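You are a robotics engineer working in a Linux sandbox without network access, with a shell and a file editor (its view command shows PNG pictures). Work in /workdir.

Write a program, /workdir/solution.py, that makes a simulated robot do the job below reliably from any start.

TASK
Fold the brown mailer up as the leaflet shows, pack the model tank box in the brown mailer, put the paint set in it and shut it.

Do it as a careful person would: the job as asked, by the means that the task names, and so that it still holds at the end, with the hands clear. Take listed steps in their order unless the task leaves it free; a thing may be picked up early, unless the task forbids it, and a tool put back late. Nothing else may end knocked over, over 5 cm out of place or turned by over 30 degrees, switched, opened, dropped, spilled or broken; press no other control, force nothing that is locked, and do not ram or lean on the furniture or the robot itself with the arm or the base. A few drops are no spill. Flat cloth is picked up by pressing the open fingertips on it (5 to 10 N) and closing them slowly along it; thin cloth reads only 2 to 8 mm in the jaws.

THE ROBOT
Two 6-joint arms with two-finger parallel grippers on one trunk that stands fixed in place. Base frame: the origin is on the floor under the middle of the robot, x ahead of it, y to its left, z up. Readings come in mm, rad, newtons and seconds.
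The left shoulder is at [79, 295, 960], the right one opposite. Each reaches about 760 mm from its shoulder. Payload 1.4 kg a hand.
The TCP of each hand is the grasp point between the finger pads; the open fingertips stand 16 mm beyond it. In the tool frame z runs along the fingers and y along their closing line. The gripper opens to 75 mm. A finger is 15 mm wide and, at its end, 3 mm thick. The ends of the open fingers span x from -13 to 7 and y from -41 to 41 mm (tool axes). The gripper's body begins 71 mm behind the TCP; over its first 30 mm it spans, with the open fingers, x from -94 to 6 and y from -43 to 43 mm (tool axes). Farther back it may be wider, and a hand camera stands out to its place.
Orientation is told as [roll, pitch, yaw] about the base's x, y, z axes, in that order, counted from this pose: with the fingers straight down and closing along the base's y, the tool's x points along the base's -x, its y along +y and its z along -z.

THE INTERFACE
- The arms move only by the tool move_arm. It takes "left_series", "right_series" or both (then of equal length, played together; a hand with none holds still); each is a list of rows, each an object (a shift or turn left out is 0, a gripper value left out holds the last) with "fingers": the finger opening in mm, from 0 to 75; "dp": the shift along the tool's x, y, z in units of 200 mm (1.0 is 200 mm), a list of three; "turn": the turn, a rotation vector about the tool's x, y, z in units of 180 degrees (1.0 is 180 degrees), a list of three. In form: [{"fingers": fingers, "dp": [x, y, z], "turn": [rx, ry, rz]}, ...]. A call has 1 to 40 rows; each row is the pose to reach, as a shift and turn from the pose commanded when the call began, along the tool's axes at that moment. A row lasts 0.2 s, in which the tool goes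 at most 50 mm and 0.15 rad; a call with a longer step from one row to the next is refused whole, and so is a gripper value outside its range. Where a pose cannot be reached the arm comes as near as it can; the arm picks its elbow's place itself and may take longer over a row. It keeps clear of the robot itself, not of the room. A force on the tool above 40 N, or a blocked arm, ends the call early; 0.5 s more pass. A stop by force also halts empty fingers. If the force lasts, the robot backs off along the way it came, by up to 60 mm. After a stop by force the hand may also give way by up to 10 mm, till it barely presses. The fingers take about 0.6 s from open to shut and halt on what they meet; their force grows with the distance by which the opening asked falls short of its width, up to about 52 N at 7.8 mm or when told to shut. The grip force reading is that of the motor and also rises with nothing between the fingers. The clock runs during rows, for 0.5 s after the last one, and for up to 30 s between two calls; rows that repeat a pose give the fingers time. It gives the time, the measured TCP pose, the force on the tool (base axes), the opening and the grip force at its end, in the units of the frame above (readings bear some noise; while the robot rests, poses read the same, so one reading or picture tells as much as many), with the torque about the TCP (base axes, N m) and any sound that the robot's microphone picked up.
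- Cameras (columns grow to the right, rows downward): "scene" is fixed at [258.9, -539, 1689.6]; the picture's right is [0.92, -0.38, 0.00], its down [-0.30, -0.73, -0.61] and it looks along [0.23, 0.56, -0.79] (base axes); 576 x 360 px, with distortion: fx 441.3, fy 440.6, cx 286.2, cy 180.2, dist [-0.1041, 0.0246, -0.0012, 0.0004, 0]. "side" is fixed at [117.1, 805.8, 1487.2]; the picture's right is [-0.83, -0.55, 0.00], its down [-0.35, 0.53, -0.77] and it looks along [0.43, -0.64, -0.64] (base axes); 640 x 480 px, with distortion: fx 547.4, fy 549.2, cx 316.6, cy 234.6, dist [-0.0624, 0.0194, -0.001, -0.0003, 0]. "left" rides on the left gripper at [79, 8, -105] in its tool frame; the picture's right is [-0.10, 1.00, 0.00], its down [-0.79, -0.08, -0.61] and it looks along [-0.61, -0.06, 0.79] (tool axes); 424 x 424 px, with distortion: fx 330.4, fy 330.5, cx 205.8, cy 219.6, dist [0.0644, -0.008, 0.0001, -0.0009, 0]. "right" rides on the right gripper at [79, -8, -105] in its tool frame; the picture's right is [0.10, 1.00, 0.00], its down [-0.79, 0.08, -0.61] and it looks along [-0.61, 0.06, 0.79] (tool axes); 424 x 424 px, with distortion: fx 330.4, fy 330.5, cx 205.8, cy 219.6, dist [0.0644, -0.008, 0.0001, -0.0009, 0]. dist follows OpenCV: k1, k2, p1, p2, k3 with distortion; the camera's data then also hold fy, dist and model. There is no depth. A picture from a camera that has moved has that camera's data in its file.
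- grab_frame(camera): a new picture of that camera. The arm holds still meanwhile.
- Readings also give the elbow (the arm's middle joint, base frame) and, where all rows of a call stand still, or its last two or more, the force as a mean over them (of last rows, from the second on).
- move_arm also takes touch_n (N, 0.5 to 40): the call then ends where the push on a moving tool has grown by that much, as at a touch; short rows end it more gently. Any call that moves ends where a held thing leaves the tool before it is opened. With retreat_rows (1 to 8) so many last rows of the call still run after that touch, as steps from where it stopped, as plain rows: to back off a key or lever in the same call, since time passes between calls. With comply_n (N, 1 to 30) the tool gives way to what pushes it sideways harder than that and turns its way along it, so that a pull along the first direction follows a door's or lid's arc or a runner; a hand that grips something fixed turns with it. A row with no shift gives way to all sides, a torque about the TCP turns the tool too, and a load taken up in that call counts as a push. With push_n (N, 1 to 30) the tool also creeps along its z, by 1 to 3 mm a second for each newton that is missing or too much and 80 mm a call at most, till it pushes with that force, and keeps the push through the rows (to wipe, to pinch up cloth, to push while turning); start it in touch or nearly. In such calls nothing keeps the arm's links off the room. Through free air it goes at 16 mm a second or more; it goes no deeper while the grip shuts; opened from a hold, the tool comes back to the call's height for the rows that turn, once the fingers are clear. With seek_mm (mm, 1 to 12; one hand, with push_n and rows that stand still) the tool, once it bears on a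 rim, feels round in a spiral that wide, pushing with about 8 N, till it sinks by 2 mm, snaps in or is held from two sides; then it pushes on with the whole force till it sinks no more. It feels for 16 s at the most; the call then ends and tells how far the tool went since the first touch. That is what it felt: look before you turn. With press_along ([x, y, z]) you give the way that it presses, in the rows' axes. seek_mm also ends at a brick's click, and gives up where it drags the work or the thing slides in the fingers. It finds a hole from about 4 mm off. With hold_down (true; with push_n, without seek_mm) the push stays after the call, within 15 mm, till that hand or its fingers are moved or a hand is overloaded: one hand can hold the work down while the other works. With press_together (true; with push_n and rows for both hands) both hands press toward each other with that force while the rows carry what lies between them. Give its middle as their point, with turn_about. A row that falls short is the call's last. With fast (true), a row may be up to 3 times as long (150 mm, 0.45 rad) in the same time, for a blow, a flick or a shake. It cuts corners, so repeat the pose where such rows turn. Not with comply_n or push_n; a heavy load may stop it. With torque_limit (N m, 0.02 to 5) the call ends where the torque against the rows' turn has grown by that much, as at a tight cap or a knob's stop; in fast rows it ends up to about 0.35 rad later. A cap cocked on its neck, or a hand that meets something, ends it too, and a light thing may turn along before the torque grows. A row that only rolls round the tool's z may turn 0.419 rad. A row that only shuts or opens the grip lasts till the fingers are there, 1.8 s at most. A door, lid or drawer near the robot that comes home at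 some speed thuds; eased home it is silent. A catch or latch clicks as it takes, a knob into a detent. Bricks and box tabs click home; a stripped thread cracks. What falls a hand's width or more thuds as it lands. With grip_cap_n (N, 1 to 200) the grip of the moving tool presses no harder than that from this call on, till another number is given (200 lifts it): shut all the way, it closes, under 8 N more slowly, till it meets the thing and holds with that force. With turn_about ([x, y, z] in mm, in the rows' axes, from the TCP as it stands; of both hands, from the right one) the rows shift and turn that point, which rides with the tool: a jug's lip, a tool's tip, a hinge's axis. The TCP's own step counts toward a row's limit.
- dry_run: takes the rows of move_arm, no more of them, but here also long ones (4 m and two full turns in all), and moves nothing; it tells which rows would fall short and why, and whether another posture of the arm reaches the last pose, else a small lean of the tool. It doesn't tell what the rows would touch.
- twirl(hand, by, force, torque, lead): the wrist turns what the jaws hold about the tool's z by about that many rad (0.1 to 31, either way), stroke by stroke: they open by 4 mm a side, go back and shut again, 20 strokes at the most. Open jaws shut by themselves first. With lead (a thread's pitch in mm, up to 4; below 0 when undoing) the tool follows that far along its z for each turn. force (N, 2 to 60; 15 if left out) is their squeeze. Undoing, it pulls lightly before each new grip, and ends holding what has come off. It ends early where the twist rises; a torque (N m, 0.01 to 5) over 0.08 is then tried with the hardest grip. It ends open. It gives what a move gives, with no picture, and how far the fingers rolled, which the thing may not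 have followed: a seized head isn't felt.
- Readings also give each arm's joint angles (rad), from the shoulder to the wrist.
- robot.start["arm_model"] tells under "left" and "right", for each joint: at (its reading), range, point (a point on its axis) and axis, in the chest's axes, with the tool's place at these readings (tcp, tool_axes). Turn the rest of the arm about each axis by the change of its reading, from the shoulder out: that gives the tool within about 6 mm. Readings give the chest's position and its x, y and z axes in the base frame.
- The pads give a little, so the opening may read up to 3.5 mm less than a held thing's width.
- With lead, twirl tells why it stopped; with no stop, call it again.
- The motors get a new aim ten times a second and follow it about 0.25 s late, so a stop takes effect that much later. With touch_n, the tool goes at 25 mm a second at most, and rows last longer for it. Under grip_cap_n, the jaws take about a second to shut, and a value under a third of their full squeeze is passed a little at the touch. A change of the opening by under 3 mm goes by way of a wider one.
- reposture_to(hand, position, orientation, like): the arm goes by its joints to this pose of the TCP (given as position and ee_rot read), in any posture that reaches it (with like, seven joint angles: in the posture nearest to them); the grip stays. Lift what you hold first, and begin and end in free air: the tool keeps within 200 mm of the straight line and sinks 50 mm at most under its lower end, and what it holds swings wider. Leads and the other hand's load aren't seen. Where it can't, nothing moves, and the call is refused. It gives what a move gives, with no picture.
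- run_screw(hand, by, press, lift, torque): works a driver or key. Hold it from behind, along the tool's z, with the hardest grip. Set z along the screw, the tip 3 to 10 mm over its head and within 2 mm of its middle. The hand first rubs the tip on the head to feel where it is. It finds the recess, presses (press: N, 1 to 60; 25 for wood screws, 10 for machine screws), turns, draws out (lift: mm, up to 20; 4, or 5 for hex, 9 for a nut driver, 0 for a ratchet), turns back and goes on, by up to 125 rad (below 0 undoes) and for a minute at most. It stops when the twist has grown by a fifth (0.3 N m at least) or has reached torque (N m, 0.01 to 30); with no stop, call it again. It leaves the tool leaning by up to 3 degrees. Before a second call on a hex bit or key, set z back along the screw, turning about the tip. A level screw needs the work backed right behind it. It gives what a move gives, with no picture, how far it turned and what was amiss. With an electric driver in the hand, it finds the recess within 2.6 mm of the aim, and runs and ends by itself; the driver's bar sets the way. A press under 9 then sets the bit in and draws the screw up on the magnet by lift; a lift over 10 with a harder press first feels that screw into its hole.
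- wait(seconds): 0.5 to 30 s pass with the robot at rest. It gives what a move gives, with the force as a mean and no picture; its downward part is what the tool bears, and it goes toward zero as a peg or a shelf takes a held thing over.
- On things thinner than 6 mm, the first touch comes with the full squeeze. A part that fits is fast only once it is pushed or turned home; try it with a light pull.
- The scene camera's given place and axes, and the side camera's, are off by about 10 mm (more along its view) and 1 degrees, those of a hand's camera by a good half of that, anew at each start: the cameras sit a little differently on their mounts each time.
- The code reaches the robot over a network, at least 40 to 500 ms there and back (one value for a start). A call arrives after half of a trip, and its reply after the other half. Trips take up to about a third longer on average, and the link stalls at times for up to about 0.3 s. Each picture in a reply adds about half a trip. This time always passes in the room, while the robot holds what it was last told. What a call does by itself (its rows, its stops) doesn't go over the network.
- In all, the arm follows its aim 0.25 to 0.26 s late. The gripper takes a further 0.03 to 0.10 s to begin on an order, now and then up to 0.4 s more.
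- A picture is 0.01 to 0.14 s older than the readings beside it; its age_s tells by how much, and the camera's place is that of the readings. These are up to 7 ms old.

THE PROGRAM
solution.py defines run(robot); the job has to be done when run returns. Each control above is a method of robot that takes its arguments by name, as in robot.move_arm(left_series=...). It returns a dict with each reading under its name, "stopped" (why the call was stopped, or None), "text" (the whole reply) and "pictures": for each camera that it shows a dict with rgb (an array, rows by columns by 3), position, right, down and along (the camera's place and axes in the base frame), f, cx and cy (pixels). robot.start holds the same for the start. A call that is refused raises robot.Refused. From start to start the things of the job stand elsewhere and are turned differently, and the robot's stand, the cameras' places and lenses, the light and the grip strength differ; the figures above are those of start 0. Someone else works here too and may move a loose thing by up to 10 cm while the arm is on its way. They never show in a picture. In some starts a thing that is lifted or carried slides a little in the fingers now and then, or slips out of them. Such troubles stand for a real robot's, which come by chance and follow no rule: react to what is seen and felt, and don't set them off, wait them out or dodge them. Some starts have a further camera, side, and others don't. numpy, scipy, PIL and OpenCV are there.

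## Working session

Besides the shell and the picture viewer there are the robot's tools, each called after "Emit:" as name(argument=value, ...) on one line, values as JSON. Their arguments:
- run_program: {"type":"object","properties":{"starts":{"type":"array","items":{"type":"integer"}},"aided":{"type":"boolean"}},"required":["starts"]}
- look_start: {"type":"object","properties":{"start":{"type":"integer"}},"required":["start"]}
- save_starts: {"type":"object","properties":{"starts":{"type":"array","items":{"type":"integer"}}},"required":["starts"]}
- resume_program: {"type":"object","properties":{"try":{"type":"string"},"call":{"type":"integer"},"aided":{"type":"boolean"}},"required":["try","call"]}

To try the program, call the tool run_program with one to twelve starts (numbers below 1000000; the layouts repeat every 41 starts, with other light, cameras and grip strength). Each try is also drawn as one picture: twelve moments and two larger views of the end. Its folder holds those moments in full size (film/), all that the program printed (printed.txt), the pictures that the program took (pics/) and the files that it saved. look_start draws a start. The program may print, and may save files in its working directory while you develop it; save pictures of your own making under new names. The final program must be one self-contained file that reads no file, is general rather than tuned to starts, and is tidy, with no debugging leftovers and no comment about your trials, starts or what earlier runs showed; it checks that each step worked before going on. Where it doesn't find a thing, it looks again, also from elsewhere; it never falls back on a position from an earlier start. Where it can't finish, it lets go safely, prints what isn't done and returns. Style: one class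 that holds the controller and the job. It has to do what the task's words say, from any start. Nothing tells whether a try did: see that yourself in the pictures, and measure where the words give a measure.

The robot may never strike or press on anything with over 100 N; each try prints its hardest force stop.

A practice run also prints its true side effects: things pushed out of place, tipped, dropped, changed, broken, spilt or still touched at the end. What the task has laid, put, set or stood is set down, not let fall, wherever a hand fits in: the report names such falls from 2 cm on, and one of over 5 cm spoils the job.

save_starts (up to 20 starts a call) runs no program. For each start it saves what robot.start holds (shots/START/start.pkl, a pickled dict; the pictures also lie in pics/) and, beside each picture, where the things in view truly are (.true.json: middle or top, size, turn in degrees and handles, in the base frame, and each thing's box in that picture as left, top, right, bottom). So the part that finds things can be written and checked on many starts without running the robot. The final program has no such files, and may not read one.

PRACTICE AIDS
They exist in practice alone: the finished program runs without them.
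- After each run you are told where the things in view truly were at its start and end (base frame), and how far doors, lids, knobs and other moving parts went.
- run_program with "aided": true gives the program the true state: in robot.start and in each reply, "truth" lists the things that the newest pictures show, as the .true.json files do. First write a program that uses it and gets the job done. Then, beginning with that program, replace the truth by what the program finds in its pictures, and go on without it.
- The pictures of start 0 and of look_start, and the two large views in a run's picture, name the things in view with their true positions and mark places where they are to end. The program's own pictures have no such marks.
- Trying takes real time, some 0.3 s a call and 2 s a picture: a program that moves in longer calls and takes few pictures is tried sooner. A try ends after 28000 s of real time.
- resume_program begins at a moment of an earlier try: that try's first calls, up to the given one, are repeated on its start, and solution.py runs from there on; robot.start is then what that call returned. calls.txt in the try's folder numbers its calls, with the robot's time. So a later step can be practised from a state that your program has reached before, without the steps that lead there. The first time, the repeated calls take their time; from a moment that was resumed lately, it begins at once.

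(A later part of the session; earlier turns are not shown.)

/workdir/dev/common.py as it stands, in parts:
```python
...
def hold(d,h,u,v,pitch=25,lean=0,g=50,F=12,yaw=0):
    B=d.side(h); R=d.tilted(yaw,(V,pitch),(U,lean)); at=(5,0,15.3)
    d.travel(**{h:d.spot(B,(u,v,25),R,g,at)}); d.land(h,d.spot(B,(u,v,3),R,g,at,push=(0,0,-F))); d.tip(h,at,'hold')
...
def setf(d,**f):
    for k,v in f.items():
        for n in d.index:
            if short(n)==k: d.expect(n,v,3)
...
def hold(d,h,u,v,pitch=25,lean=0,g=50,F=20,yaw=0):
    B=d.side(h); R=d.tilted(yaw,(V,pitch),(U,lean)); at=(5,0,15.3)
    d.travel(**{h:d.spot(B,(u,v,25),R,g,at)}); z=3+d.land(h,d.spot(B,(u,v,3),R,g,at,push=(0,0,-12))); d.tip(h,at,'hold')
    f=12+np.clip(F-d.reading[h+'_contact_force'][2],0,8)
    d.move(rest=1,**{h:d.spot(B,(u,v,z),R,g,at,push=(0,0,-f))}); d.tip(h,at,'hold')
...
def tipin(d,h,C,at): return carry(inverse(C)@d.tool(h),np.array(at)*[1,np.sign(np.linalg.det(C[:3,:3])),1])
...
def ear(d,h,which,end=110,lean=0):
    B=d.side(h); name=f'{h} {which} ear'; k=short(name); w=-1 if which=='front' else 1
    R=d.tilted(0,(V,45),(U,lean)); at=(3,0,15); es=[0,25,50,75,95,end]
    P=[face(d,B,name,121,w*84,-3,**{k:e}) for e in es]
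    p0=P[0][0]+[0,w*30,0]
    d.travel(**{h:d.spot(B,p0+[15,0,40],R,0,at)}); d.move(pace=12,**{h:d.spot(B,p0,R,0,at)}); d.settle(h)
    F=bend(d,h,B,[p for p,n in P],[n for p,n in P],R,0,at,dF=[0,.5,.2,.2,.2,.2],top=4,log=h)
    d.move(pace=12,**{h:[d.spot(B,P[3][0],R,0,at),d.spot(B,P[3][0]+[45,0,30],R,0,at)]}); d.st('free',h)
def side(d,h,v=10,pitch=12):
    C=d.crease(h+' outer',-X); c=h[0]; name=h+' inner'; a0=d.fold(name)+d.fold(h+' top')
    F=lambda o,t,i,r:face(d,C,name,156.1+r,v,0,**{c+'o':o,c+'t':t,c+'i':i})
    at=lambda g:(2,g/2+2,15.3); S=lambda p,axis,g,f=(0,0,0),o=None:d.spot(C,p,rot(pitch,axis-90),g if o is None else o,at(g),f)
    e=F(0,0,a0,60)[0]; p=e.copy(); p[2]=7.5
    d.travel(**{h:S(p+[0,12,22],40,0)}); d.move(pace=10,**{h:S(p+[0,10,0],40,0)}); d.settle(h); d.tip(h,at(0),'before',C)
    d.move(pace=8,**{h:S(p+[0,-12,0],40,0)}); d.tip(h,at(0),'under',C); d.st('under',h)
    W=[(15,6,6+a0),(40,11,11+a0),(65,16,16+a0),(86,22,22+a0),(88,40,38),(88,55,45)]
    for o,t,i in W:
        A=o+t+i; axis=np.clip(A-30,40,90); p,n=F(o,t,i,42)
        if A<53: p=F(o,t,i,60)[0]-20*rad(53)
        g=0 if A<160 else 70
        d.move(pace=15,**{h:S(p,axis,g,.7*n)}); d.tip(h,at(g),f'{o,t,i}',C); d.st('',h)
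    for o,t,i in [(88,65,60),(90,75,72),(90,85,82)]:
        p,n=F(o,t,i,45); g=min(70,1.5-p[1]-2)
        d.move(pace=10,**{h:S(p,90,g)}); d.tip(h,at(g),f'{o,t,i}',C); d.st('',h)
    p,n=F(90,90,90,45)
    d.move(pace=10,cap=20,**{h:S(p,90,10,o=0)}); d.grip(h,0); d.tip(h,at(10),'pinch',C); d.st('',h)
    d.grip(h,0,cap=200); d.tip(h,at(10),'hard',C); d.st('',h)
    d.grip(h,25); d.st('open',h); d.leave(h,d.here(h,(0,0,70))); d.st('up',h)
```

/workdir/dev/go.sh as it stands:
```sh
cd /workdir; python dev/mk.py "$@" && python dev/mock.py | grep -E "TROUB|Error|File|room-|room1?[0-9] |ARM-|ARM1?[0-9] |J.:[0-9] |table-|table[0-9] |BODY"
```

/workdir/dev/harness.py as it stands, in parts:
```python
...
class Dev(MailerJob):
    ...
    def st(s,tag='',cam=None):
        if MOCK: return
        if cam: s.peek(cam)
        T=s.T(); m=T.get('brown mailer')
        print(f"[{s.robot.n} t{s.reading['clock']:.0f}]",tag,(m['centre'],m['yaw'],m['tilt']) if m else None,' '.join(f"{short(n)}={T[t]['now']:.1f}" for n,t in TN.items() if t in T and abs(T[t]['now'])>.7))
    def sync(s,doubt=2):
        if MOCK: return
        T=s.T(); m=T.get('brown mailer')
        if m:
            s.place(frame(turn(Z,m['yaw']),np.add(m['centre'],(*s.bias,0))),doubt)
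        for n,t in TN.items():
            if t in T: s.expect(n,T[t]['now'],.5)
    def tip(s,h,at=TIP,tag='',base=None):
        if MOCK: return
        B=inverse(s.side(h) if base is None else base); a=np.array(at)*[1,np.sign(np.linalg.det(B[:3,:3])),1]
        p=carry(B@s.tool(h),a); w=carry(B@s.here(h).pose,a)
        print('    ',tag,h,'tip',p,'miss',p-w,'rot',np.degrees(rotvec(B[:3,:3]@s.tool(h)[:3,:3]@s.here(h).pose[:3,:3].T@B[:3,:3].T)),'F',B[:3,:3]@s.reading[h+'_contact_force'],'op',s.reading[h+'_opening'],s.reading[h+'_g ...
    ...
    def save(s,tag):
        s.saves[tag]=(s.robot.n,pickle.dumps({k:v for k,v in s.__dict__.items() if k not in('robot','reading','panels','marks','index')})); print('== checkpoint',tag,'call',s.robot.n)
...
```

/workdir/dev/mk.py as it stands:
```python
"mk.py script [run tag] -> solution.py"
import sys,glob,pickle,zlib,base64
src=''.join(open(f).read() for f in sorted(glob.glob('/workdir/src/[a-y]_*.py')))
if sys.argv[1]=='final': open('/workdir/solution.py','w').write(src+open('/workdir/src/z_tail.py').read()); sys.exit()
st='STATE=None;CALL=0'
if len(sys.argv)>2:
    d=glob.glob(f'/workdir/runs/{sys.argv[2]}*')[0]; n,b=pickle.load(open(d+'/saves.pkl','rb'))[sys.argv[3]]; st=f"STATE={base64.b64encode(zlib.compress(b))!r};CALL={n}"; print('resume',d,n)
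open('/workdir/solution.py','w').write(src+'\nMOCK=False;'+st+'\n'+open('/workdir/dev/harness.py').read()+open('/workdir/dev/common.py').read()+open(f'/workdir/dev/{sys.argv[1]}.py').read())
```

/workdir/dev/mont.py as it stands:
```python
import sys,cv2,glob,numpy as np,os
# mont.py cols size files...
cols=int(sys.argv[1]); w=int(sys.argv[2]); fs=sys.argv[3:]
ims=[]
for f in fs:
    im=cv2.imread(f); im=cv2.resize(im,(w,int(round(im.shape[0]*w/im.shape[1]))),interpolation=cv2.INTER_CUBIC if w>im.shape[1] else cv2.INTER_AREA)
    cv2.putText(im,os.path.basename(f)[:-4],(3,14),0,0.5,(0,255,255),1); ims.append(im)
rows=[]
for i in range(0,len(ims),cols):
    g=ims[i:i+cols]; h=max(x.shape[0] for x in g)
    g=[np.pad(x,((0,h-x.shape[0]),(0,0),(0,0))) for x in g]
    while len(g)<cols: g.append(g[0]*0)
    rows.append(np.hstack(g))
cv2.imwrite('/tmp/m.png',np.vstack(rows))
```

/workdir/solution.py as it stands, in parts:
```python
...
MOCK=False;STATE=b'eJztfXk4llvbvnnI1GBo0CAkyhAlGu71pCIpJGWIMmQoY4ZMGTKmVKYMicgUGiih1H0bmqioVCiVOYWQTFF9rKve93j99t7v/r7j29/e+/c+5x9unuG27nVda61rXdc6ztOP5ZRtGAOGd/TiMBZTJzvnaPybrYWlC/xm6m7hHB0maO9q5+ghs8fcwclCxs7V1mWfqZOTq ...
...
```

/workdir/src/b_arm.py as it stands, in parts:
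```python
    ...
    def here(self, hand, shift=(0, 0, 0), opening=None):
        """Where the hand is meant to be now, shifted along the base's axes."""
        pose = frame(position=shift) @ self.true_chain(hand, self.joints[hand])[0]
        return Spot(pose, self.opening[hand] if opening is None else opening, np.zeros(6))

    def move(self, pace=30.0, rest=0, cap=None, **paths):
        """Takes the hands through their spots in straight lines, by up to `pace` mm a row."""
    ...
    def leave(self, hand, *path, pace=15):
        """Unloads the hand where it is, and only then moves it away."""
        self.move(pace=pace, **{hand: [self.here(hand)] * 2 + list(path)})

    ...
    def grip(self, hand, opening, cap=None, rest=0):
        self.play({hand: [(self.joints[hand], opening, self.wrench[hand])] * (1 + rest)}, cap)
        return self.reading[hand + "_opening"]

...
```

View /tmp/m.png

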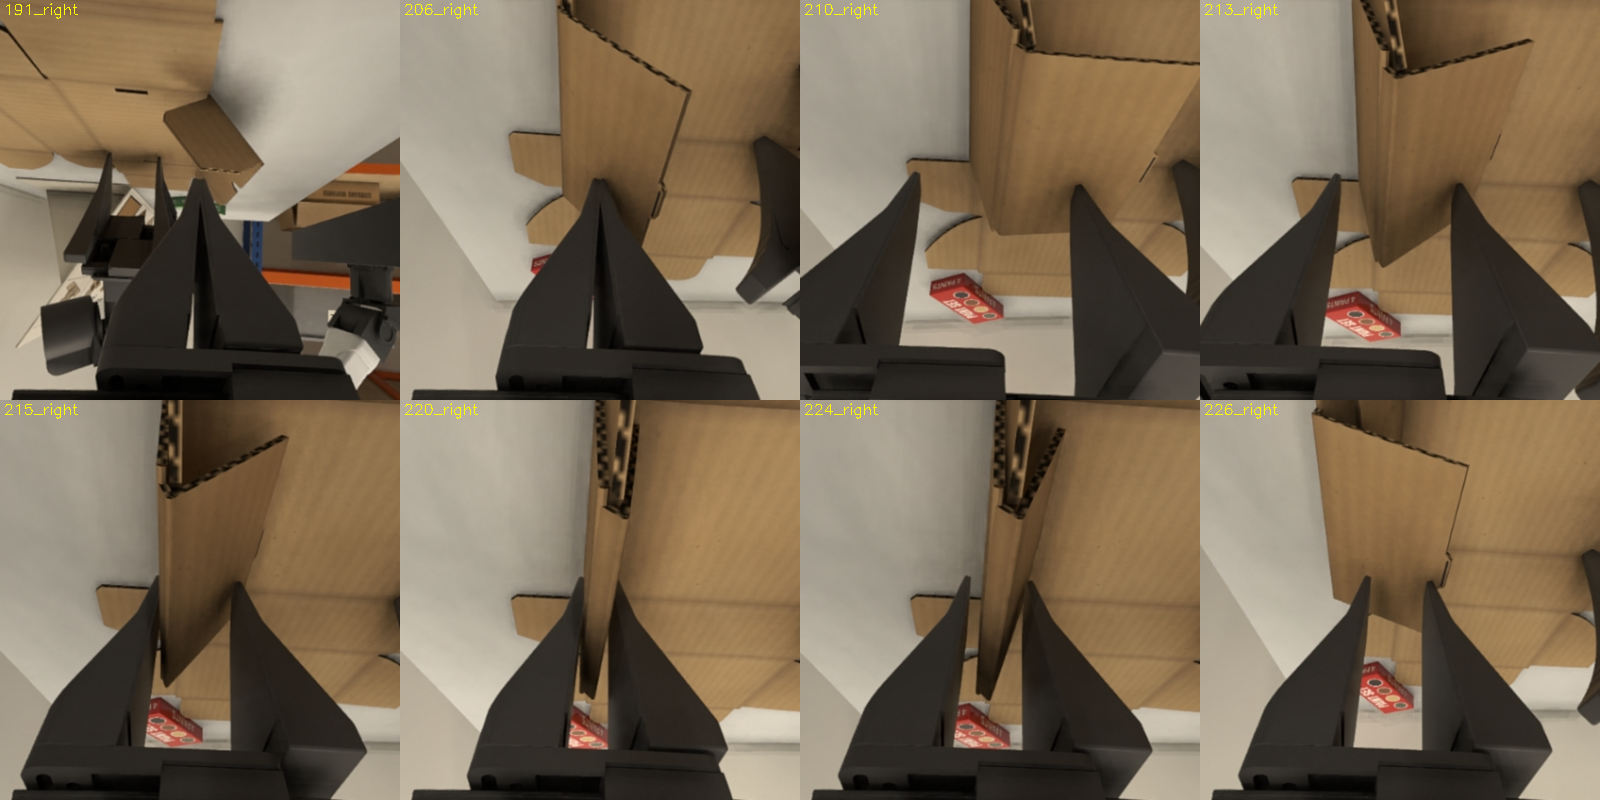

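```bash
cd /workdir
python - <<'E'
s=open('dev/common.py').read()
i=s.index("    p,n=F(90,90,90,45)\n")
s=s[:i]+'''    return C,S,at
'''
open('dev/common.py','w').write(s)
E
cat > dev/s9.py <<'E'
def script(d):
    A,B='right','left'; h=A; d.st('',B); d.sync()
    if MOCK: setf(d,ri=12)
    hold(d,B,55,15,pitch=35,g=50,F=14)
    C,S,at=side(d,A)
    p=np.array([-12,-9,32.])
    d.move(pace=10,cap=12,**{h:S(p,90,9,o=0)}); d.grip(h,0); d.tip(h,at(9),'pinch',C); d.st('',h); d.save('p1')
    for f in (8,14,20,26,31):
        d.move(pace=10,rest=1,**{h:S(p,90,9,(0,0,-f),o=0)}); d.tip(h,at(9),f'push {f}',C); d.st('',h)
        if not MOCK and tipin(d,h,C,at(9))[2]<12: break
    p=tipin(d,h,C,at(9)) if not MOCK else p
    d.move(pace=10,rest=1,**{h:S(p,90,9,o=0)}); d.st('eased',h)
    d.grip(h,25); d.st('open',h); d.leave(h,d.here(h,(0,0,70))); d.st('up',h); d.save('p2')
E
sh dev/go.sh s9 037 f2
```

```text
resume /workdir/runs/037_start6 133
```

Emit:
resume_program(try="037_start6", call=133, aided=true)

```text
start 6: the program ran to its end; ended at 230 s after 48 calls; force stops 0; side effects: mailer is still touched; picture: runs/042_start6/film.png
truly, at the start (base frame, mm): brown mailer middle [359.0, -21.0, 751.0], turned -83.0 degrees; model tank box middle [369.0, 354.0, 760.0], turned -59.0 degrees; brown mailer inside top [363.0, -20.0, 753.0], turned -83.0 degrees; paint set middle [631.0, -86.0, 758.0], turned -169.0 degrees; brown mailer left wall top middle [342.0, 131.0, 751.0], turned to -0.0 degrees (shut 90.0, open 0.0); brown mailer right front ear middle [292.0, -137.0, 751.0], turned to -0.0 degrees (shut 90.0, open 0.0); brown mailer left inner wall middle [338.0, 164.0, 751.0], turned to -0.0 degrees (shut 90.0, open 0.0); brown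 mailer left outer wall middle [346.0, 97.0, 751.0], turned to 0.0 degrees (shut 90.0, open 0.0); brown mailer right outer wall middle [373.0, -139.0, 751.0], turned to 0.0 degrees (shut 90.0, open 0.0); brown mailer left front ear middle [267.0, 77.0, 751.0], turned to -0.0 degrees (shut 90.0, open 0.0); brown mailer front wall middle [278.0, -30.0, 751.0], turned to 0.0 degrees (shut 90.0, open 0.0); brown mailer right wall top middle [377.0, -173.0, 751.0], turned to -0.0 degrees (shut 90.0, open 0.0); brown mailer right inner wall middle [381.0, -206.0, 751.0], turned to -0.0 degrees (shut 90.0, open 0.0); brown mailer left back ear middle [427.0, 95.0, 751.0], turned to 0.0 degrees (shut 90.0, open 0.0); brown mailer right back ear middle [452.0, -119.0, 751.0], turned to 0.0 degrees (shut 90.0, open 0.0); brown mailer back wall middle [441.0, -12.0, 751.0], turned to -0.0 degrees (shut 90.0, open 0.0)
truly, at the end (base frame, mm): brown mailer middle [401.0, -14.0, 751.0], turned -97.0 degrees; model tank box middle [369.0, 354.0, 760.0], turned -59.0 degrees; brown mailer inside top [405.0, -15.0, 753.0], turned -97.0 degrees; paint set middle [660.0, -131.0, 758.0], turned -156.0 degrees; brown mailer right inner wall middle [393.0, -88.0, 826.0], turned to 11.9 degrees (shut 90.0, open 0.0); brown mailer right wall top middle [390.0, -117.0, 812.0], turned to 71.6 degrees (shut 90.0, open 0.0); brown mailer left outer wall middle [415.0, 104.0, 752.0], turned to 0.1 degrees (shut 90.0, open 0.0); brown mailer left back ear middle [494.0, 83.0, 752.0], turned to 0.3 degrees (shut 90.0, open 0.0); brown mailer back wall middle [483.0, -24.0, 752.0], turned to 0.0 degrees (shut 90.0, open 0.0); brown mailer right outer wall middle [390.0, -111.0, 781.0], turned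 to 72.6 degrees (shut 90.0, open 0.0); brown mailer left wall top middle [419.0, 137.0, 752.0], turned to 0.5 degrees (shut 90.0, open 0.0); brown mailer left front ear middle [341.0, 101.0, 770.0], turned to 0.1 degrees (shut 90.0, open 0.0); brown mailer front wall middle [327.0, -6.0, 771.0], turned to 40.4 degrees (shut 90.0, open 0.0); brown mailer left inner wall middle [423.0, 170.0, 755.0], turned to 5.4 degrees (shut 90.0, open 0.0); brown mailer right front ear middle [316.0, -113.0, 770.0], turned to -1.5 degrees (shut 90.0, open 0.0); brown mailer right back ear middle [469.0, -130.0, 752.0], turned to 0.3 degrees (shut 90.0, open 0.0)
truly, parts that move: brown mailer left wall top turns from 90 (shut) to 0 (open) degrees: -0 at the start, -0 to 0.5 on the way, 0.5 at the end; brown mailer right front ear turns from 90 (shut) to 0 (open) degrees: -0 at the start, -1.6 to -0 on the way, -1.5 at the end; brown mailer left inner wall turns from 90 (shut) to 0 (open) degrees: -0 at the start, -0 to 5.4 on the way, 5.4 at the end; brown mailer left outer wall turns from 90 (shut) to 0 (open) degrees: 0 at the start, 0 to 0.2 on the way, 0.1 at the end; brown mailer right outer wall turns from 90 (shut) to 0 (open) degrees: 0 at the start, 0 to 126.9 on the way, 72.6 at the end; brown mailer left front ear turns from 90 (shut) to 0 (open) degrees: -0 at the start, -0 to 0.1 on the way, 0.1 at the end; brown mailer front wall turns from 90 (shut) to 0 (open) degrees: 0 at the start, 0 to 52 on the way, 40.4 at the end; brown mailer right wall top turns from 90 (shut) to 0 (open) degrees: -0 at the start, -0.7 to 124.6 on the way, 71.6 at the end
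.6 -4.5  4. ] rot [-0.8  0.5 -0.3] F [2.  2.5 4. ] op 70.4 0.3
[156 t210]  ([402.0, -14.0, 751.0], -97.0, 0) front=47.0 li=5.4 rfe=-1.5 ro=121.1 rt=9.6 ri=26.5
     (88, 65, 60) right tip [-11.6 -51.2  52.7] miss [-1.6 -8.9 10.4] rot [-1.8  0.4  0.2] F [3.9 2.6 5.4] op 52.2 0.6
[158 t212]  ([402.0, -14.0, 751.0], -97.0, 0) front=39.9 li=5.4 rfe=-1.5 ro=126.3 rt=28.4 ri=31.7
     (90, 75, 72) right tip [-13.5 -53.6  40.4] miss [ -3.5 -21.3  13. ] rot [-4.3  0.8  0.8] F [ 1.8 -1.7  5.9] op 32.4 1.6
[160 t213]  ([402.0, -14.0, 751.0], -97.0, 0) front=36.4 li=5.4 rfe=-1.5 ro=126.9 rt=69.7 ri=29.0
     (90, 85, 82) right tip [-13.7 -47.6  38.5] miss [ -3.7 -29.4  18.8] rot [-5.8  0.8  1. ] F [ 1.2 -4.3 10.2] op 28.4 6.3
[162 t215]  ([402.0, -14.0, 751.0], -97.0, 0) front=36.2 li=5.4 rfe=-1.5 ro=126.3 rt=75.3 ri=23.7
     pinch right tip [-13.9 -30.2  44.3] miss [ -1.9 -21.2  12.3] rot [-4.2  0.2  0.8] F [ 0.3 -3.   4.8] op 20.4 8.3
[165 t217]  ([402.0, -14.0, 751.0], -97.0, 0) front=40.4 li=5.4 rfe=-1.5 ro=110.6 rt=105.7 ri=18.7
== checkpoint p1 call 165
     push 8 right tip [-14.1 -29.   43.9] miss [ -2.1 -20.   11.9] rot [-4.   0.1  0.7] F [-0.1 -2.9 11.2] op 19.8 8.0
[167 t218]  ([402.0, -14.0, 751.0], -97.0, 0) front=40.4 li=5.4 rfe=-1.5 ro=109.7 rt=108.5 ri=17.0
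     push 14 right tip [-13.3 -28.4  43. ] miss [ -1.3 -19.4  11. ] rot [-4.  -0.   0.7] F [ 0.2 -3.7 19. ] op 19.7 7.8
[169 t219]  ([402.0, -14.0, 751.0], -97.0, 0) front=40.4 li=5.4 rfe=-1.5 ro=109.7 rt=109.0 ri=16.4
     push 20 right tip [-12.  -26.4  41.1] miss [  0.  -17.4   9.1] rot [-3.7 -0.2  0.7] F [ 1.2 -3.  23.6] op 19.5 9.6
[171 t221]  ([402.0, -14.0, 751.0], -97.0, 0) front=40.4 li=5.4 rfe=-1.5 ro=109.5 rt=115.7 ri=9.1
     push 26 right tip [-10.  -24.9  36.7] miss [  2.  -15.9   4.7] rot [-3.3 -0.7  0.8] F [ 1.7 -3.2 29. ] op 19.3 8.1
[173 t222]  ([402.0, -14.0, 751.0], -97.0, 0) front=40.4 li=5.4 rfe=-1.5 ro=109.5 rt=118.6 ri=5.8
     push 31 right tip [ -9.7 -24.6  34.8] miss [  2.3 -15.6   2.8] rot [-3.3 -0.7  0.8] F [ 1.7 -2.  34.2] op 19.7 9.9
[175 t224]  ([402.0, -14.0, 751.0], -97.0, 0) front=40.4 li=5.4 rfe=-1.5 ro=109.5 rt=124.6 ri=-1.0
[177 t226] eased ([402.0, -14.0, 751.0], -97.0, 0) front=40.4 li=5.4 rfe=-1.5 ro=107.6 rt=121.8 ri=5.4
[179 t227] open ([402.0, -14.0, 751.0], -97.0, 0) front=40.4 li=5.4 rfe=-1.5 ro=102.8 rt=112.1 ri=18.7
[181 t229] up ([401.0, -14.0, 751.0], -97.0, 0) front=40.4 li=5.4 rfe=-1.5 ro=72.6 rt=71.6 ri=11.9
== checkpoint p2 call 181
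real s 129
```

```bash
cd /workdir; cat runs/042_start6/printed.txt | cut -c1-200 | sed 's/(\[[0-9., -]*\], [-0-9.]*, 0)//'
```

```text
resync left [ 0.3 -1.8  0.5]
[135 t184]   front=52.0 rfe=-1.0 ri=12.2 rw=10.9
     hold left tip [57.3 13.3  2.9] miss [ 2.3 -1.7 -1.5] rot [-0.1 -0.5  0.1] F [-0.6  1.1  9.9] op 50.9 0.1
     hold left tip [56.7 12.2  1.6] miss [ 1.7 -2.7 -2.8] rot [-0.1 -0.4  0.1] F [ 0.6  3.2 16.9] op 50.8 0.1
     before right tip [ -9.7 136.4   6.4] miss [ 0.3 -0.4 -1.1] rot [ 0.2 -0.1  0.1] F [ 1.1 -0.1 -1. ] op 0.2 0.0
     under right tip [-10.6 116.7   5.7] miss [-0.6  1.8 -1.8] rot [ 0.3  0.1 -0.3] F [-2.   3.1 -3.5] op 0.2 0.1
[144 t200] under  front=52.0 li=5.4 rfe=-0.9 rt=1.5 ri=15.7
     (15, 6, np.float64(17.5)) right tip [ -9.6 101.7  38.6] miss [ 0.4  0.6 -1.3] rot [ 0.5 -0.3 -0.4] F [-0.2  0.8 -1.7] op 0.2 0.1
[146 t202]   front=51.1 li=5.4 rfe=-1.4 ro=8.5 rt=7.5 ri=26.0
     (40, 11, np.float64(22.5)) right tip [-8.5 64.7 83.2] miss [ 1.5  0.3 -2.7] rot [ 0.5 -0.2 -0.1] F [-0.3  1.2 -3. ] op 0.2 0.1
[148 t204]   front=48.9 li=5.4 rfe=-1.6 ro=35.1 rt=10.9 ri=30.8
     (65, 16, np.float64(27.5)) right tip [-10.   16.6 102.3] miss [ 0.   1.7 -1.4] rot [ 0.8  0.  -0.5] F [4.  2.7 0.9] op 0.2 0.1
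[150 t206]   front=48.9 li=5.4 rfe=-1.5 ro=66.7 rt=9.3 ri=28.5
     (86, 22, np.float64(33.5)) right tip [-10.8 -29.4  95.2] miss [-0.8  0.3 -0.9] rot [ 0.3  0.1 -0.1] F [ 3.1  2.8 -0.2] op 0.2 0.1
[152 t207]   front=48.9 li=5.4 rfe=-1.5 ro=97.5 rt=6.9 ri=24.4
     (88, 40, 38) right tip [-11.1 -46.2  77.7] miss [-1.1 -3.8 -1.8] rot [-0.1  0.1 -0.2] F [-2.8 -2.4  0.2] op 70.0 0.1
[154 t209]   front=48.9 li=5.4 rfe=-1.5 ro=115.4 rt=5.4 ri=22.3
     (88, 55, 45) right tip [-11.6 -49.5  66.2] miss [-1.6 -4.5  4. ] rot [-0.8  0.5 -0.3] F [2.  2.5 4. ] op 70.4 0.3
[156 t210]   front=47.0 li=5.4 rfe=-1.5 ro=121.1 rt=9.6 ri=26.5
     (88, 65, 60) right tip [-11.6 -51.2  52.7] miss [-1.6 -8.9 10.4] rot [-1.8  0.4  0.2] F [3.9 2.6 5.4] op 52.2 0.6
[158 t212]   front=39.9 li=5.4 rfe=-1.5 ro=126.3 rt=28.4 ri=31.7
     (90, 75, 72) right tip [-13.5 -53.6  40.4] miss [ -3.5 -21.3  13. ] rot [-4.3  0.8  0.8] F [ 1.8 -1.7  5.9] op 32.4 1.6
[160 t213]   front=36.4 li=5.4 rfe=-1.5 ro=126.9 rt=69.7 ri=29.0
     (90, 85, 82) right tip [-13.7 -47.6  38.5] miss [ -3.7 -29.4  18.8] rot [-5.8  0.8  1. ] F [ 1.2 -4.3 10.2] op 28.4 6.3
[162 t215]   front=36.2 li=5.4 rfe=-1.5 ro=126.3 rt=75.3 ri=23.7
     pinch right tip [-13.9 -30.2  44.3] miss [ -1.9 -21.2  12.3] rot [-4.2  0.2  0.8] F [ 0.3 -3.   4.8] op 20.4 8.3
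[165 t217]   front=40.4 li=5.4 rfe=-1.5 ro=110.6 rt=105.7 ri=18.7
== checkpoint p1 call 165
     push 8 right tip [-14.1 -29.   43.9] miss [ -2.1 -20.   11.9] rot [-4.   0.1  0.7] F [-0.1 -2.9 11.2] op 19.8 8.0
[167 t218]   front=40.4 li=5.4 rfe=-1.5 ro=109.7 rt=108.5 ri=17.0
     push 14 right tip [-13.3 -28.4  43. ] miss [ -1.3 -19.4  11. ] rot [-4.  -0.   0.7] F [ 0.2 -3.7 19. ] op 19.7 7.8
[169 t219]   front=40.4 li=5.4 rfe=-1.5 ro=109.7 rt=109.0 ri=16.4
     push 20 right tip [-12.  -26.4  41.1] miss [  0.  -17.4   9.1] rot [-3.7 -0.2  0.7] F [ 1.2 -3.  23.6] op 19.5 9.6
[171 t221]   front=40.4 li=5.4 rfe=-1.5 ro=109.5 rt=115.7 ri=9.1
     push 26 right tip [-10.  -24.9  36.7] miss [  2.  -15.9   4.7] rot [-3.3 -0.7  0.8] F [ 1.7 -3.2 29. ] op 19.3 8.1
[173 t222]   front=40.4 li=5.4 rfe=-1.5 ro=109.5 rt=118.6 ri=5.8
     push 31 right tip [ -9.7 -24.6  34.8] miss [  2.3 -15.6   2.8] rot [-3.3 -0.7  0.8] F [ 1.7 -2.  34.2] op 19.7 9.9
[175 t224]   front=40.4 li=5.4 rfe=-1.5 ro=109.5 rt=124.6 ri=-1.0
[177 t226] eased  front=40.4 li=5.4 rfe=-1.5 ro=107.6 rt=121.8 ri=5.4
[179 t227] open  front=40.4 li=5.4 rfe=-1.5 ro=102.8 rt=112.1 ri=18.7
[181 t229] up  front=40.4 li=5.4 rfe=-1.5 ro=72.6 rt=71.6 ri=11.9
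== checkpoint p2 call 181
real s 129
```

```bash
cd /workdir
cat > dev/s9.py <<'E'
def script(d):
    A,B='right','left'; h=A; d.st('',B); d.sync()
    if MOCK: setf(d,ri=12)
    hold(d,B,55,15,pitch=35,g=50,F=14)
    ear(d,A,'front',end=118); d.sync()
    if MOCK: setf(d,rfe=60)
    d.save('e1')
    C,S,at=side(d,A)
    p=np.array([-12,-9,30.])
    d.move(pace=10,cap=12,**{h:S(p,90,9,o=0)}); d.grip(h,0); d.tip(h,at(9),'pinch',C); d.st('',h); d.save('p1')
    for f in (6,12,18,24,30):
        d.move(pace=10,rest=1,**{h:S(p,90,9,(0,0,-f),o=0)}); d.tip(h,at(9),f'push {f}',C); d.st('',h)
        if not MOCK and tipin(d,h,C,at(9))[2]<12: break
    p=tipin(d,h,C,at(9)) if not MOCK else p
    d.move(pace=10,rest=1,**{h:S(p,90,9,o=0)}); d.st('eased',h)
    d.grip(h,25); d.st('open',h); d.leave(h,d.here(h,(0,0,70))); d.st('up',h); d.save('p2')
E
cat > dev/p.sh <<'E'
cat /workdir/runs/$1*/printed.txt | cut -c1-200 | sed 's/(\[[0-9., -]*\], [-0-9.]*, 0)//; s/np.float64//'
E
sh dev/go.sh s9 040 f3
```

```text
resume /workdir/runs/040_start6 203
```

Emit:
resume_program(try="040_start6", call=203, aided=true)

```text
start 6: the program ran to its end; ended at 326 s after 34 calls; force stops 1, the hardest at 40 N; side effects: none; picture: runs/043_start6/film.png
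truly, at the start (base frame, mm): brown mailer middle [359.0, -21.0, 751.0], turned -83.0 degrees; model tank box middle [369.0, 354.0, 760.0], turned -59.0 degrees; brown mailer inside top [363.0, -20.0, 753.0], turned -83.0 degrees; paint set middle [631.0, -86.0, 758.0], turned -169.0 degrees; brown mailer left wall top middle [342.0, 131.0, 751.0], turned to -0.0 degrees (shut 90.0, open 0.0); brown mailer right front ear middle [292.0, -137.0, 751.0], turned to -0.0 degrees (shut 90.0, open 0.0); brown mailer left inner wall middle [338.0, 164.0, 751.0], turned to -0.0 degrees (shut 90.0, open 0.0); brown mailer left outer wall middle [346.0, 97.0, 751.0], turned to 0.0 degrees (shut 90.0, open 0.0); brown mailer right outer wall middle [373.0, -139.0, 751.0], turned to 0.0 degrees (shut 90.0, open 0.0); brown mailer left front ear middle [267.0, 77.0, 751.0], turned to -0.0 degrees (shut 90.0, open 0.0); brown mailer front wall middle [278.0, -30.0, 751.0], turned to 0.0 degrees (shut 90.0, open 0.0); brown mailer right wall top middle [377.0, -173.0, 751.0], turned to -0.0 degrees (shut 90.0, open 0.0); brown mailer right inner wall middle [381.0, -206.0, 751.0], turned to -0.0 degrees (shut 90.0, open 0.0); brown mailer left back ear middle [427.0, 95.0, 751.0], turned to 0.0 degrees (shut 90.0, open 0.0); brown mailer right back ear middle [452.0, -119.0, 751.0], turned to 0.0 degrees (shut 90.0, open 0.0); brown mailer back wall middle [441.0, -12.0, 751.0], turned to -0.0 degrees (shut 90.0, open 0.0)
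truly, at the end (base frame, mm): brown mailer middle [407.0, -13.0, 752.0], turned -95.0 degrees; model tank box middle [369.0, 354.0, 760.0], turned -59.0 degrees; brown mailer inside top [411.0, -14.0, 753.0], turned -95.0 degrees; paint set middle [661.0, -133.0, 758.0], turned -156.0 degrees; brown mailer left outer wall middle [416.0, 105.0, 752.0], turned to 0.7 degrees (shut 90.0, open 0.0); brown mailer right inner wall middle [392.0, -195.0, 768.0], turned to 14.3 degrees (shut 90.0, open 0.0); brown mailer left back ear middle [496.0, 87.0, 752.0], turned to 1.3 degrees (shut 90.0, open 0.0); brown mailer back wall middle [489.0, -20.0, 751.0], turned to 0.0 degrees (shut 90.0, open 0.0); brown mailer right wall top middle [395.0, -166.0, 752.0], turned to 14.6 degrees (shut 90.0, open 0.0); brown mailer left front ear middle [353.0, 99.0, 778.0], turned to 0.1 degrees (shut 90.0, open 0.0); brown mailer front wall middle [343.0, -8.0, 779.0], turned to 66.3 degrees (shut 90.0, open 0.0); brown mailer left wall top middle [419.0, 139.0, 752.0], turned to 0.4 degrees (shut 90.0, open 0.0); brown mailer right outer wall middle [397.0, -132.0, 752.0], turned to 0.0 degrees (shut 90.0, open 0.0); brown mailer right front ear middle [337.0, -116.0, 779.0], turned to 5.7 degrees (shut 90.0, open 0.0); brown mailer left inner wall middle [422.0, 172.0, 756.0], turned to 5.5 degrees (shut 90.0, open 0.0); brown mailer right back ear middle [479.0, -127.0, 752.0], turned to 0.2 degrees (shut 90.0, open 0.0)
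truly, parts that move: brown mailer left wall top turns from 90 (shut) to 0 (open) degrees: -0 at the start, -0 to 0.5 on the way, 0.4 at the end; brown mailer right front ear turns from 90 (shut) to 0 (open) degrees: -0 at the start, -1 to 17.7 on the way, 5.7 at the end; brown mailer left inner wall turns from 90 (shut) to 0 (open) degrees: -0 at the start, -0 to 5.5 on the way, 5.5 at the end; brown mailer left outer wall turns from 90 (shut) to 0 (open) degrees: 0 at the start, 0 to 0.7 on the way, 0.7 at the end; brown mailer right outer wall turns from 90 (shut) to 0 (open) degrees: 0 at the start, -1 to 4 on the way, 0 at the end; brown mailer left front ear turns from 90 (shut) to 0 (open) degrees: -0 at the start, -0 to 0.1 on the way, 0.1 at the end; brown mailer front wall turns from 90 (shut) to 0 (open) degrees: 0 at the start, 0 to 131.7 on the way, 66.3 at the end; brown mailer right wall top turns from 90 (shut) to 0 (open) degrees: -0 at the start, -0.7 to 14.6 on the way, 14.6 at the end
.4 rfe=-0.9 ri=12.2
     hold left tip [54.2 12.1  2.4] miss [-0.8 -2.9 -2.3] rot [-0.3  0.1  0.3] F [ 0.6 -1.5 14.1] op 51.4 0.1
     hold left tip [54.4 11.4  2.2] miss [-0.6 -3.6 -2.5] rot [-0.3  0.1  0.2] F [-0.3  0.3  9.2] op 50.3 2.2
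[216 t303] 0.0N [ 1.2 -2.8 -0.9] ([404.0, -14.0, 751.0], -97.0, 0) front=75.9 li=5.4 lw=11.3 rfe=4.0 ri=12.2
[218 t304] 0.8N [ 1.8 -4.1 -3. ] ([404.0, -14.0, 751.0], -97.0, 0) front=87.9 li=5.4 rfe=9.5 ri=12.2
[220 t306] 1.6N [ 4.1 -6.3 -4.6] ([404.0, -14.0, 751.0], -97.0, 0) front=97.3 li=5.4 rfe=17.1 ri=12.2
[222 t307] 2.9N [  7.  -15.3  -6.6] ([404.0, -14.0, 752.0], -97.0, 0) front=100.4 li=5.4 rfe=17.6 ro=-1.0 ri=12.2
[224 t308] 4.2N [  0.9 -20.6  -6.1] ([405.0, -13.0, 752.0], -96.0, 0) front=102.5 li=5.4 rfe=11.8 ri=12.2
[226 t310] 4.1N [ -5.4 -22.9  -3.2] ([405.0, -13.0, 751.0], -96.0, 0) front=102.6 li=5.4 rfe=8.6 ri=12.2
[228 t312] free ([407.0, -14.0, 751.0], -95.0, 0) front=75.4 li=5.4 lw=11.3 rfe=5.3 ri=12.2
== checkpoint e1 call 228
     before right tip [-13.4 137.6  10.2] miss [-3.5  1.   2.7] rot [ 0.1  0.5 -0.3] F [-1.6  0.5 -1.4] op 0.1 0.1
     under right tip [ -9.2 115.7   6.4] miss [ 0.8  1.  -1.1] rot [ 0.1 -0.1  0. ] F [-2.   2.7 -2.6] op 0.1 0.1
[234 t322] under ([407.0, -14.0, 751.0], -95.0, 0) front=75.4 li=5.4 rfe=5.3 rt=1.8 ri=15.7
     (15, 6, np.float64(18.799999999999997)) right tip [-8.4 99.9 39.8] miss [ 1.6 -0.4 -1.2] rot [ 0.2 -0.3  0.1] F [-2.2  1.1 -3.2] op 0.1 0.2
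[236 t324]  ([407.0, -14.0, 751.0], -95.0, 0) front=71.5 li=5.4 rfe=5.8 ro=4.0 rt=11.3 ri=31.0
  TXT 237 stopped in row 4 (left hand): the force on the tool passed its limit at 40 N (the readings are from after the stop); the commanded pose is now the measured one
TROUBLE a move was cut short: stopped in row 4 (left hand): the force on the tool passed its limit at 40 N (the readings are from after the stop); the commanded pose is now the measured one
  File "solution.py", line 818, in script
    C,S,at=side(d,A)
           ~~~~^^^^^
  File "solution.py", line 806, in side
    d.move(pace=15,**{h:S(p,axis,g,.7*n)}); d.tip(h,at(g),f'{o,t,i}',C); d.st('',h)
    ~~~~~~^^^^^^^^^^^^^^^^^^^^^^^^^^^^^^^^
  File "solution.py", line 200, in move
    self.play({hand: track + track[-1:] * rest for hand, track in tracks.items()}, cap)
    ~~~~~~~~~^^^^^^^^^^^^^^^^^^^^^^^^^^^^^^^^^^^^^^^^^^^^^^^^^^^^^^^^^^^^^^^^^^^^^^^^^^

[237 t326] at trouble ([407.0, -13.0, 752.0], -95.0, 0) front=66.3 lbe=1.3 li=5.5 rfe=5.7 rt=14.6 ri=14.3
real s 81
```

```bash
cd /workdir; sh dev/p.sh 043 | head -32
```

```text
resync left [ 0.3 -1.   0.4]
resync right [ 1.4  1.1 -1.7]
[206 t287]   front=75.4 li=5.4 rfe=-0.9 ri=12.2
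     hold left tip [54.2 12.1  2.4] miss [-0.8 -2.9 -2.3] rot [-0.3  0.1  0.3] F [ 0.6 -1.5 14.1] op 51.4 0.1
     hold left tip [54.4 11.4  2.2] miss [-0.6 -3.6 -2.5] rot [-0.3  0.1  0.2] F [-0.3  0.3  9.2] op 50.3 2.2
[216 t303] 0.0N [ 1.2 -2.8 -0.9]  front=75.9 li=5.4 lw=11.3 rfe=4.0 ri=12.2
[218 t304] 0.8N [ 1.8 -4.1 -3. ]  front=87.9 li=5.4 rfe=9.5 ri=12.2
[220 t306] 1.6N [ 4.1 -6.3 -4.6]  front=97.3 li=5.4 rfe=17.1 ri=12.2
[222 t307] 2.9N [  7.  -15.3  -6.6]  front=100.4 li=5.4 rfe=17.6 ro=-1.0 ri=12.2
[224 t308] 4.2N [  0.9 -20.6  -6.1]  front=102.5 li=5.4 rfe=11.8 ri=12.2
[226 t310] 4.1N [ -5.4 -22.9  -3.2]  front=102.6 li=5.4 rfe=8.6 ri=12.2
[228 t312] free  front=75.4 li=5.4 lw=11.3 rfe=5.3 ri=12.2
== checkpoint e1 call 228
     before right tip [-13.4 137.6  10.2] miss [-3.5  1.   2.7] rot [ 0.1  0.5 -0.3] F [-1.6  0.5 -1.4] op 0.1 0.1
     under right tip [ -9.2 115.7   6.4] miss [ 0.8  1.  -1.1] rot [ 0.1 -0.1  0. ] F [-2.   2.7 -2.6] op 0.1 0.1
[234 t322] under  front=75.4 li=5.4 rfe=5.3 rt=1.8 ri=15.7
     (15, 6, (18.799999999999997)) right tip [-8.4 99.9 39.8] miss [ 1.6 -0.4 -1.2] rot [ 0.2 -0.3  0.1] F [-2.2  1.1 -3.2] op 0.1 0.2
[236 t324]   front=71.5 li=5.4 rfe=5.8 ro=4.0 rt=11.3 ri=31.0
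  TXT 237 stopped in row 4 (left hand): the force on the tool passed its limit at 40 N (the readings are from after the stop); the commanded pose is now the measured one
TROUBLE a move was cut short: stopped in row 4 (left hand): the force on the tool passed its limit at 40 N (the readings are from after the stop); the commanded pose is now the measured one
  File "solution.py", line 818, in script
    C,S,at=side(d,A)
           ~~~~^^^^^
  File "solution.py", line 806, in side
    d.move(pace=15,**{h:S(p,axis,g,.7*n)}); d.tip(h,at(g),f'{o,t,i}',C); d.st('',h)
    ~~~~~~^^^^^^^^^^^^^^^^^^^^^^^^^^^^^^^^
  File "solution.py", line 200, in move
    self.play({hand: track + track[-1:] * rest for hand, track in tracks.items()}, cap)
    ~~~~~~~~~^^^^^^^^^^^^^^^^^^^^^^^^^^^^^^^^^^^^^^^^^^^^^^^^^^^^^^^^^^^^^^^^^^^^^^^^^^

[237 t326] at trouble  front=66.3 lbe=1.3 li=5.5 rfe=5.7 rt=14.6 ri=14.3
real s 81
```

```bash
cd /workdir/runs/043_start6; ls pics film; tail -40 calls.txt | cut -c1-160; python ../../dev/mont.py 4 400 $(ls pics/*right.png | head -8)
```

```text
film:
00_182s.png
01_191s.png
02_202s.png
03_202s.png
04_243s.png
05_257s.png
06_270s.png
07_285s.png
08_301s.png
09_301s.png
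10_318s.png
11_326s.png

pics:
245_left.json
245_left.png
256_right.json
256_right.png
258_right.json
258_right.png
260_right.json
260_right.png
262_right.json
262_right.png
264_right.json
264_right.png
266_right.json
266_right.png
268_right.json
268_right.png
275_right.json
275_right.png
277_right.json
277_right.png
198 276.5 s move_arm
199 276.6 s grab_frame
200 278.4 s move_arm
201 280.9 s move_arm
202 282.7 s move_arm
203 285.2 s move_arm
204 286.2 s reposture_to
205 287.0 s reposture_to
206 287.2 s grab_frame
207 290.3 s move_arm
208 292.9 s move_arm
209 294.2 s move_arm
210 295.9 s move_arm
211 298.6 s move_arm
212 300.1 s move_arm
213 301.0 s move_arm
214 301.8 s move_arm
215 303.3 s move_arm
216 303.4 s grab_frame
217 304.5 s move_arm
218 304.7 s grab_frame
219 305.8 s move_arm
220 305.9 s grab_frame
221 307.0 s move_arm
222 307.2 s grab_frame
223 308.3 s move_arm
224 308.4 s grab_frame
225 309.5 s move_arm
226 309.6 s grab_frame
227 312.0 s move_arm
228 312.1 s grab_frame
229 318.0 s move_arm
230 319.2 s move_arm
231 320.1 s move_arm
232 320.9 s move_arm
233 322.1 s move_arm
234 322.2 s grab_frame
235 323.6 s move_arm
236 323.7 s grab_frame
237 325.7 s move_arm
```

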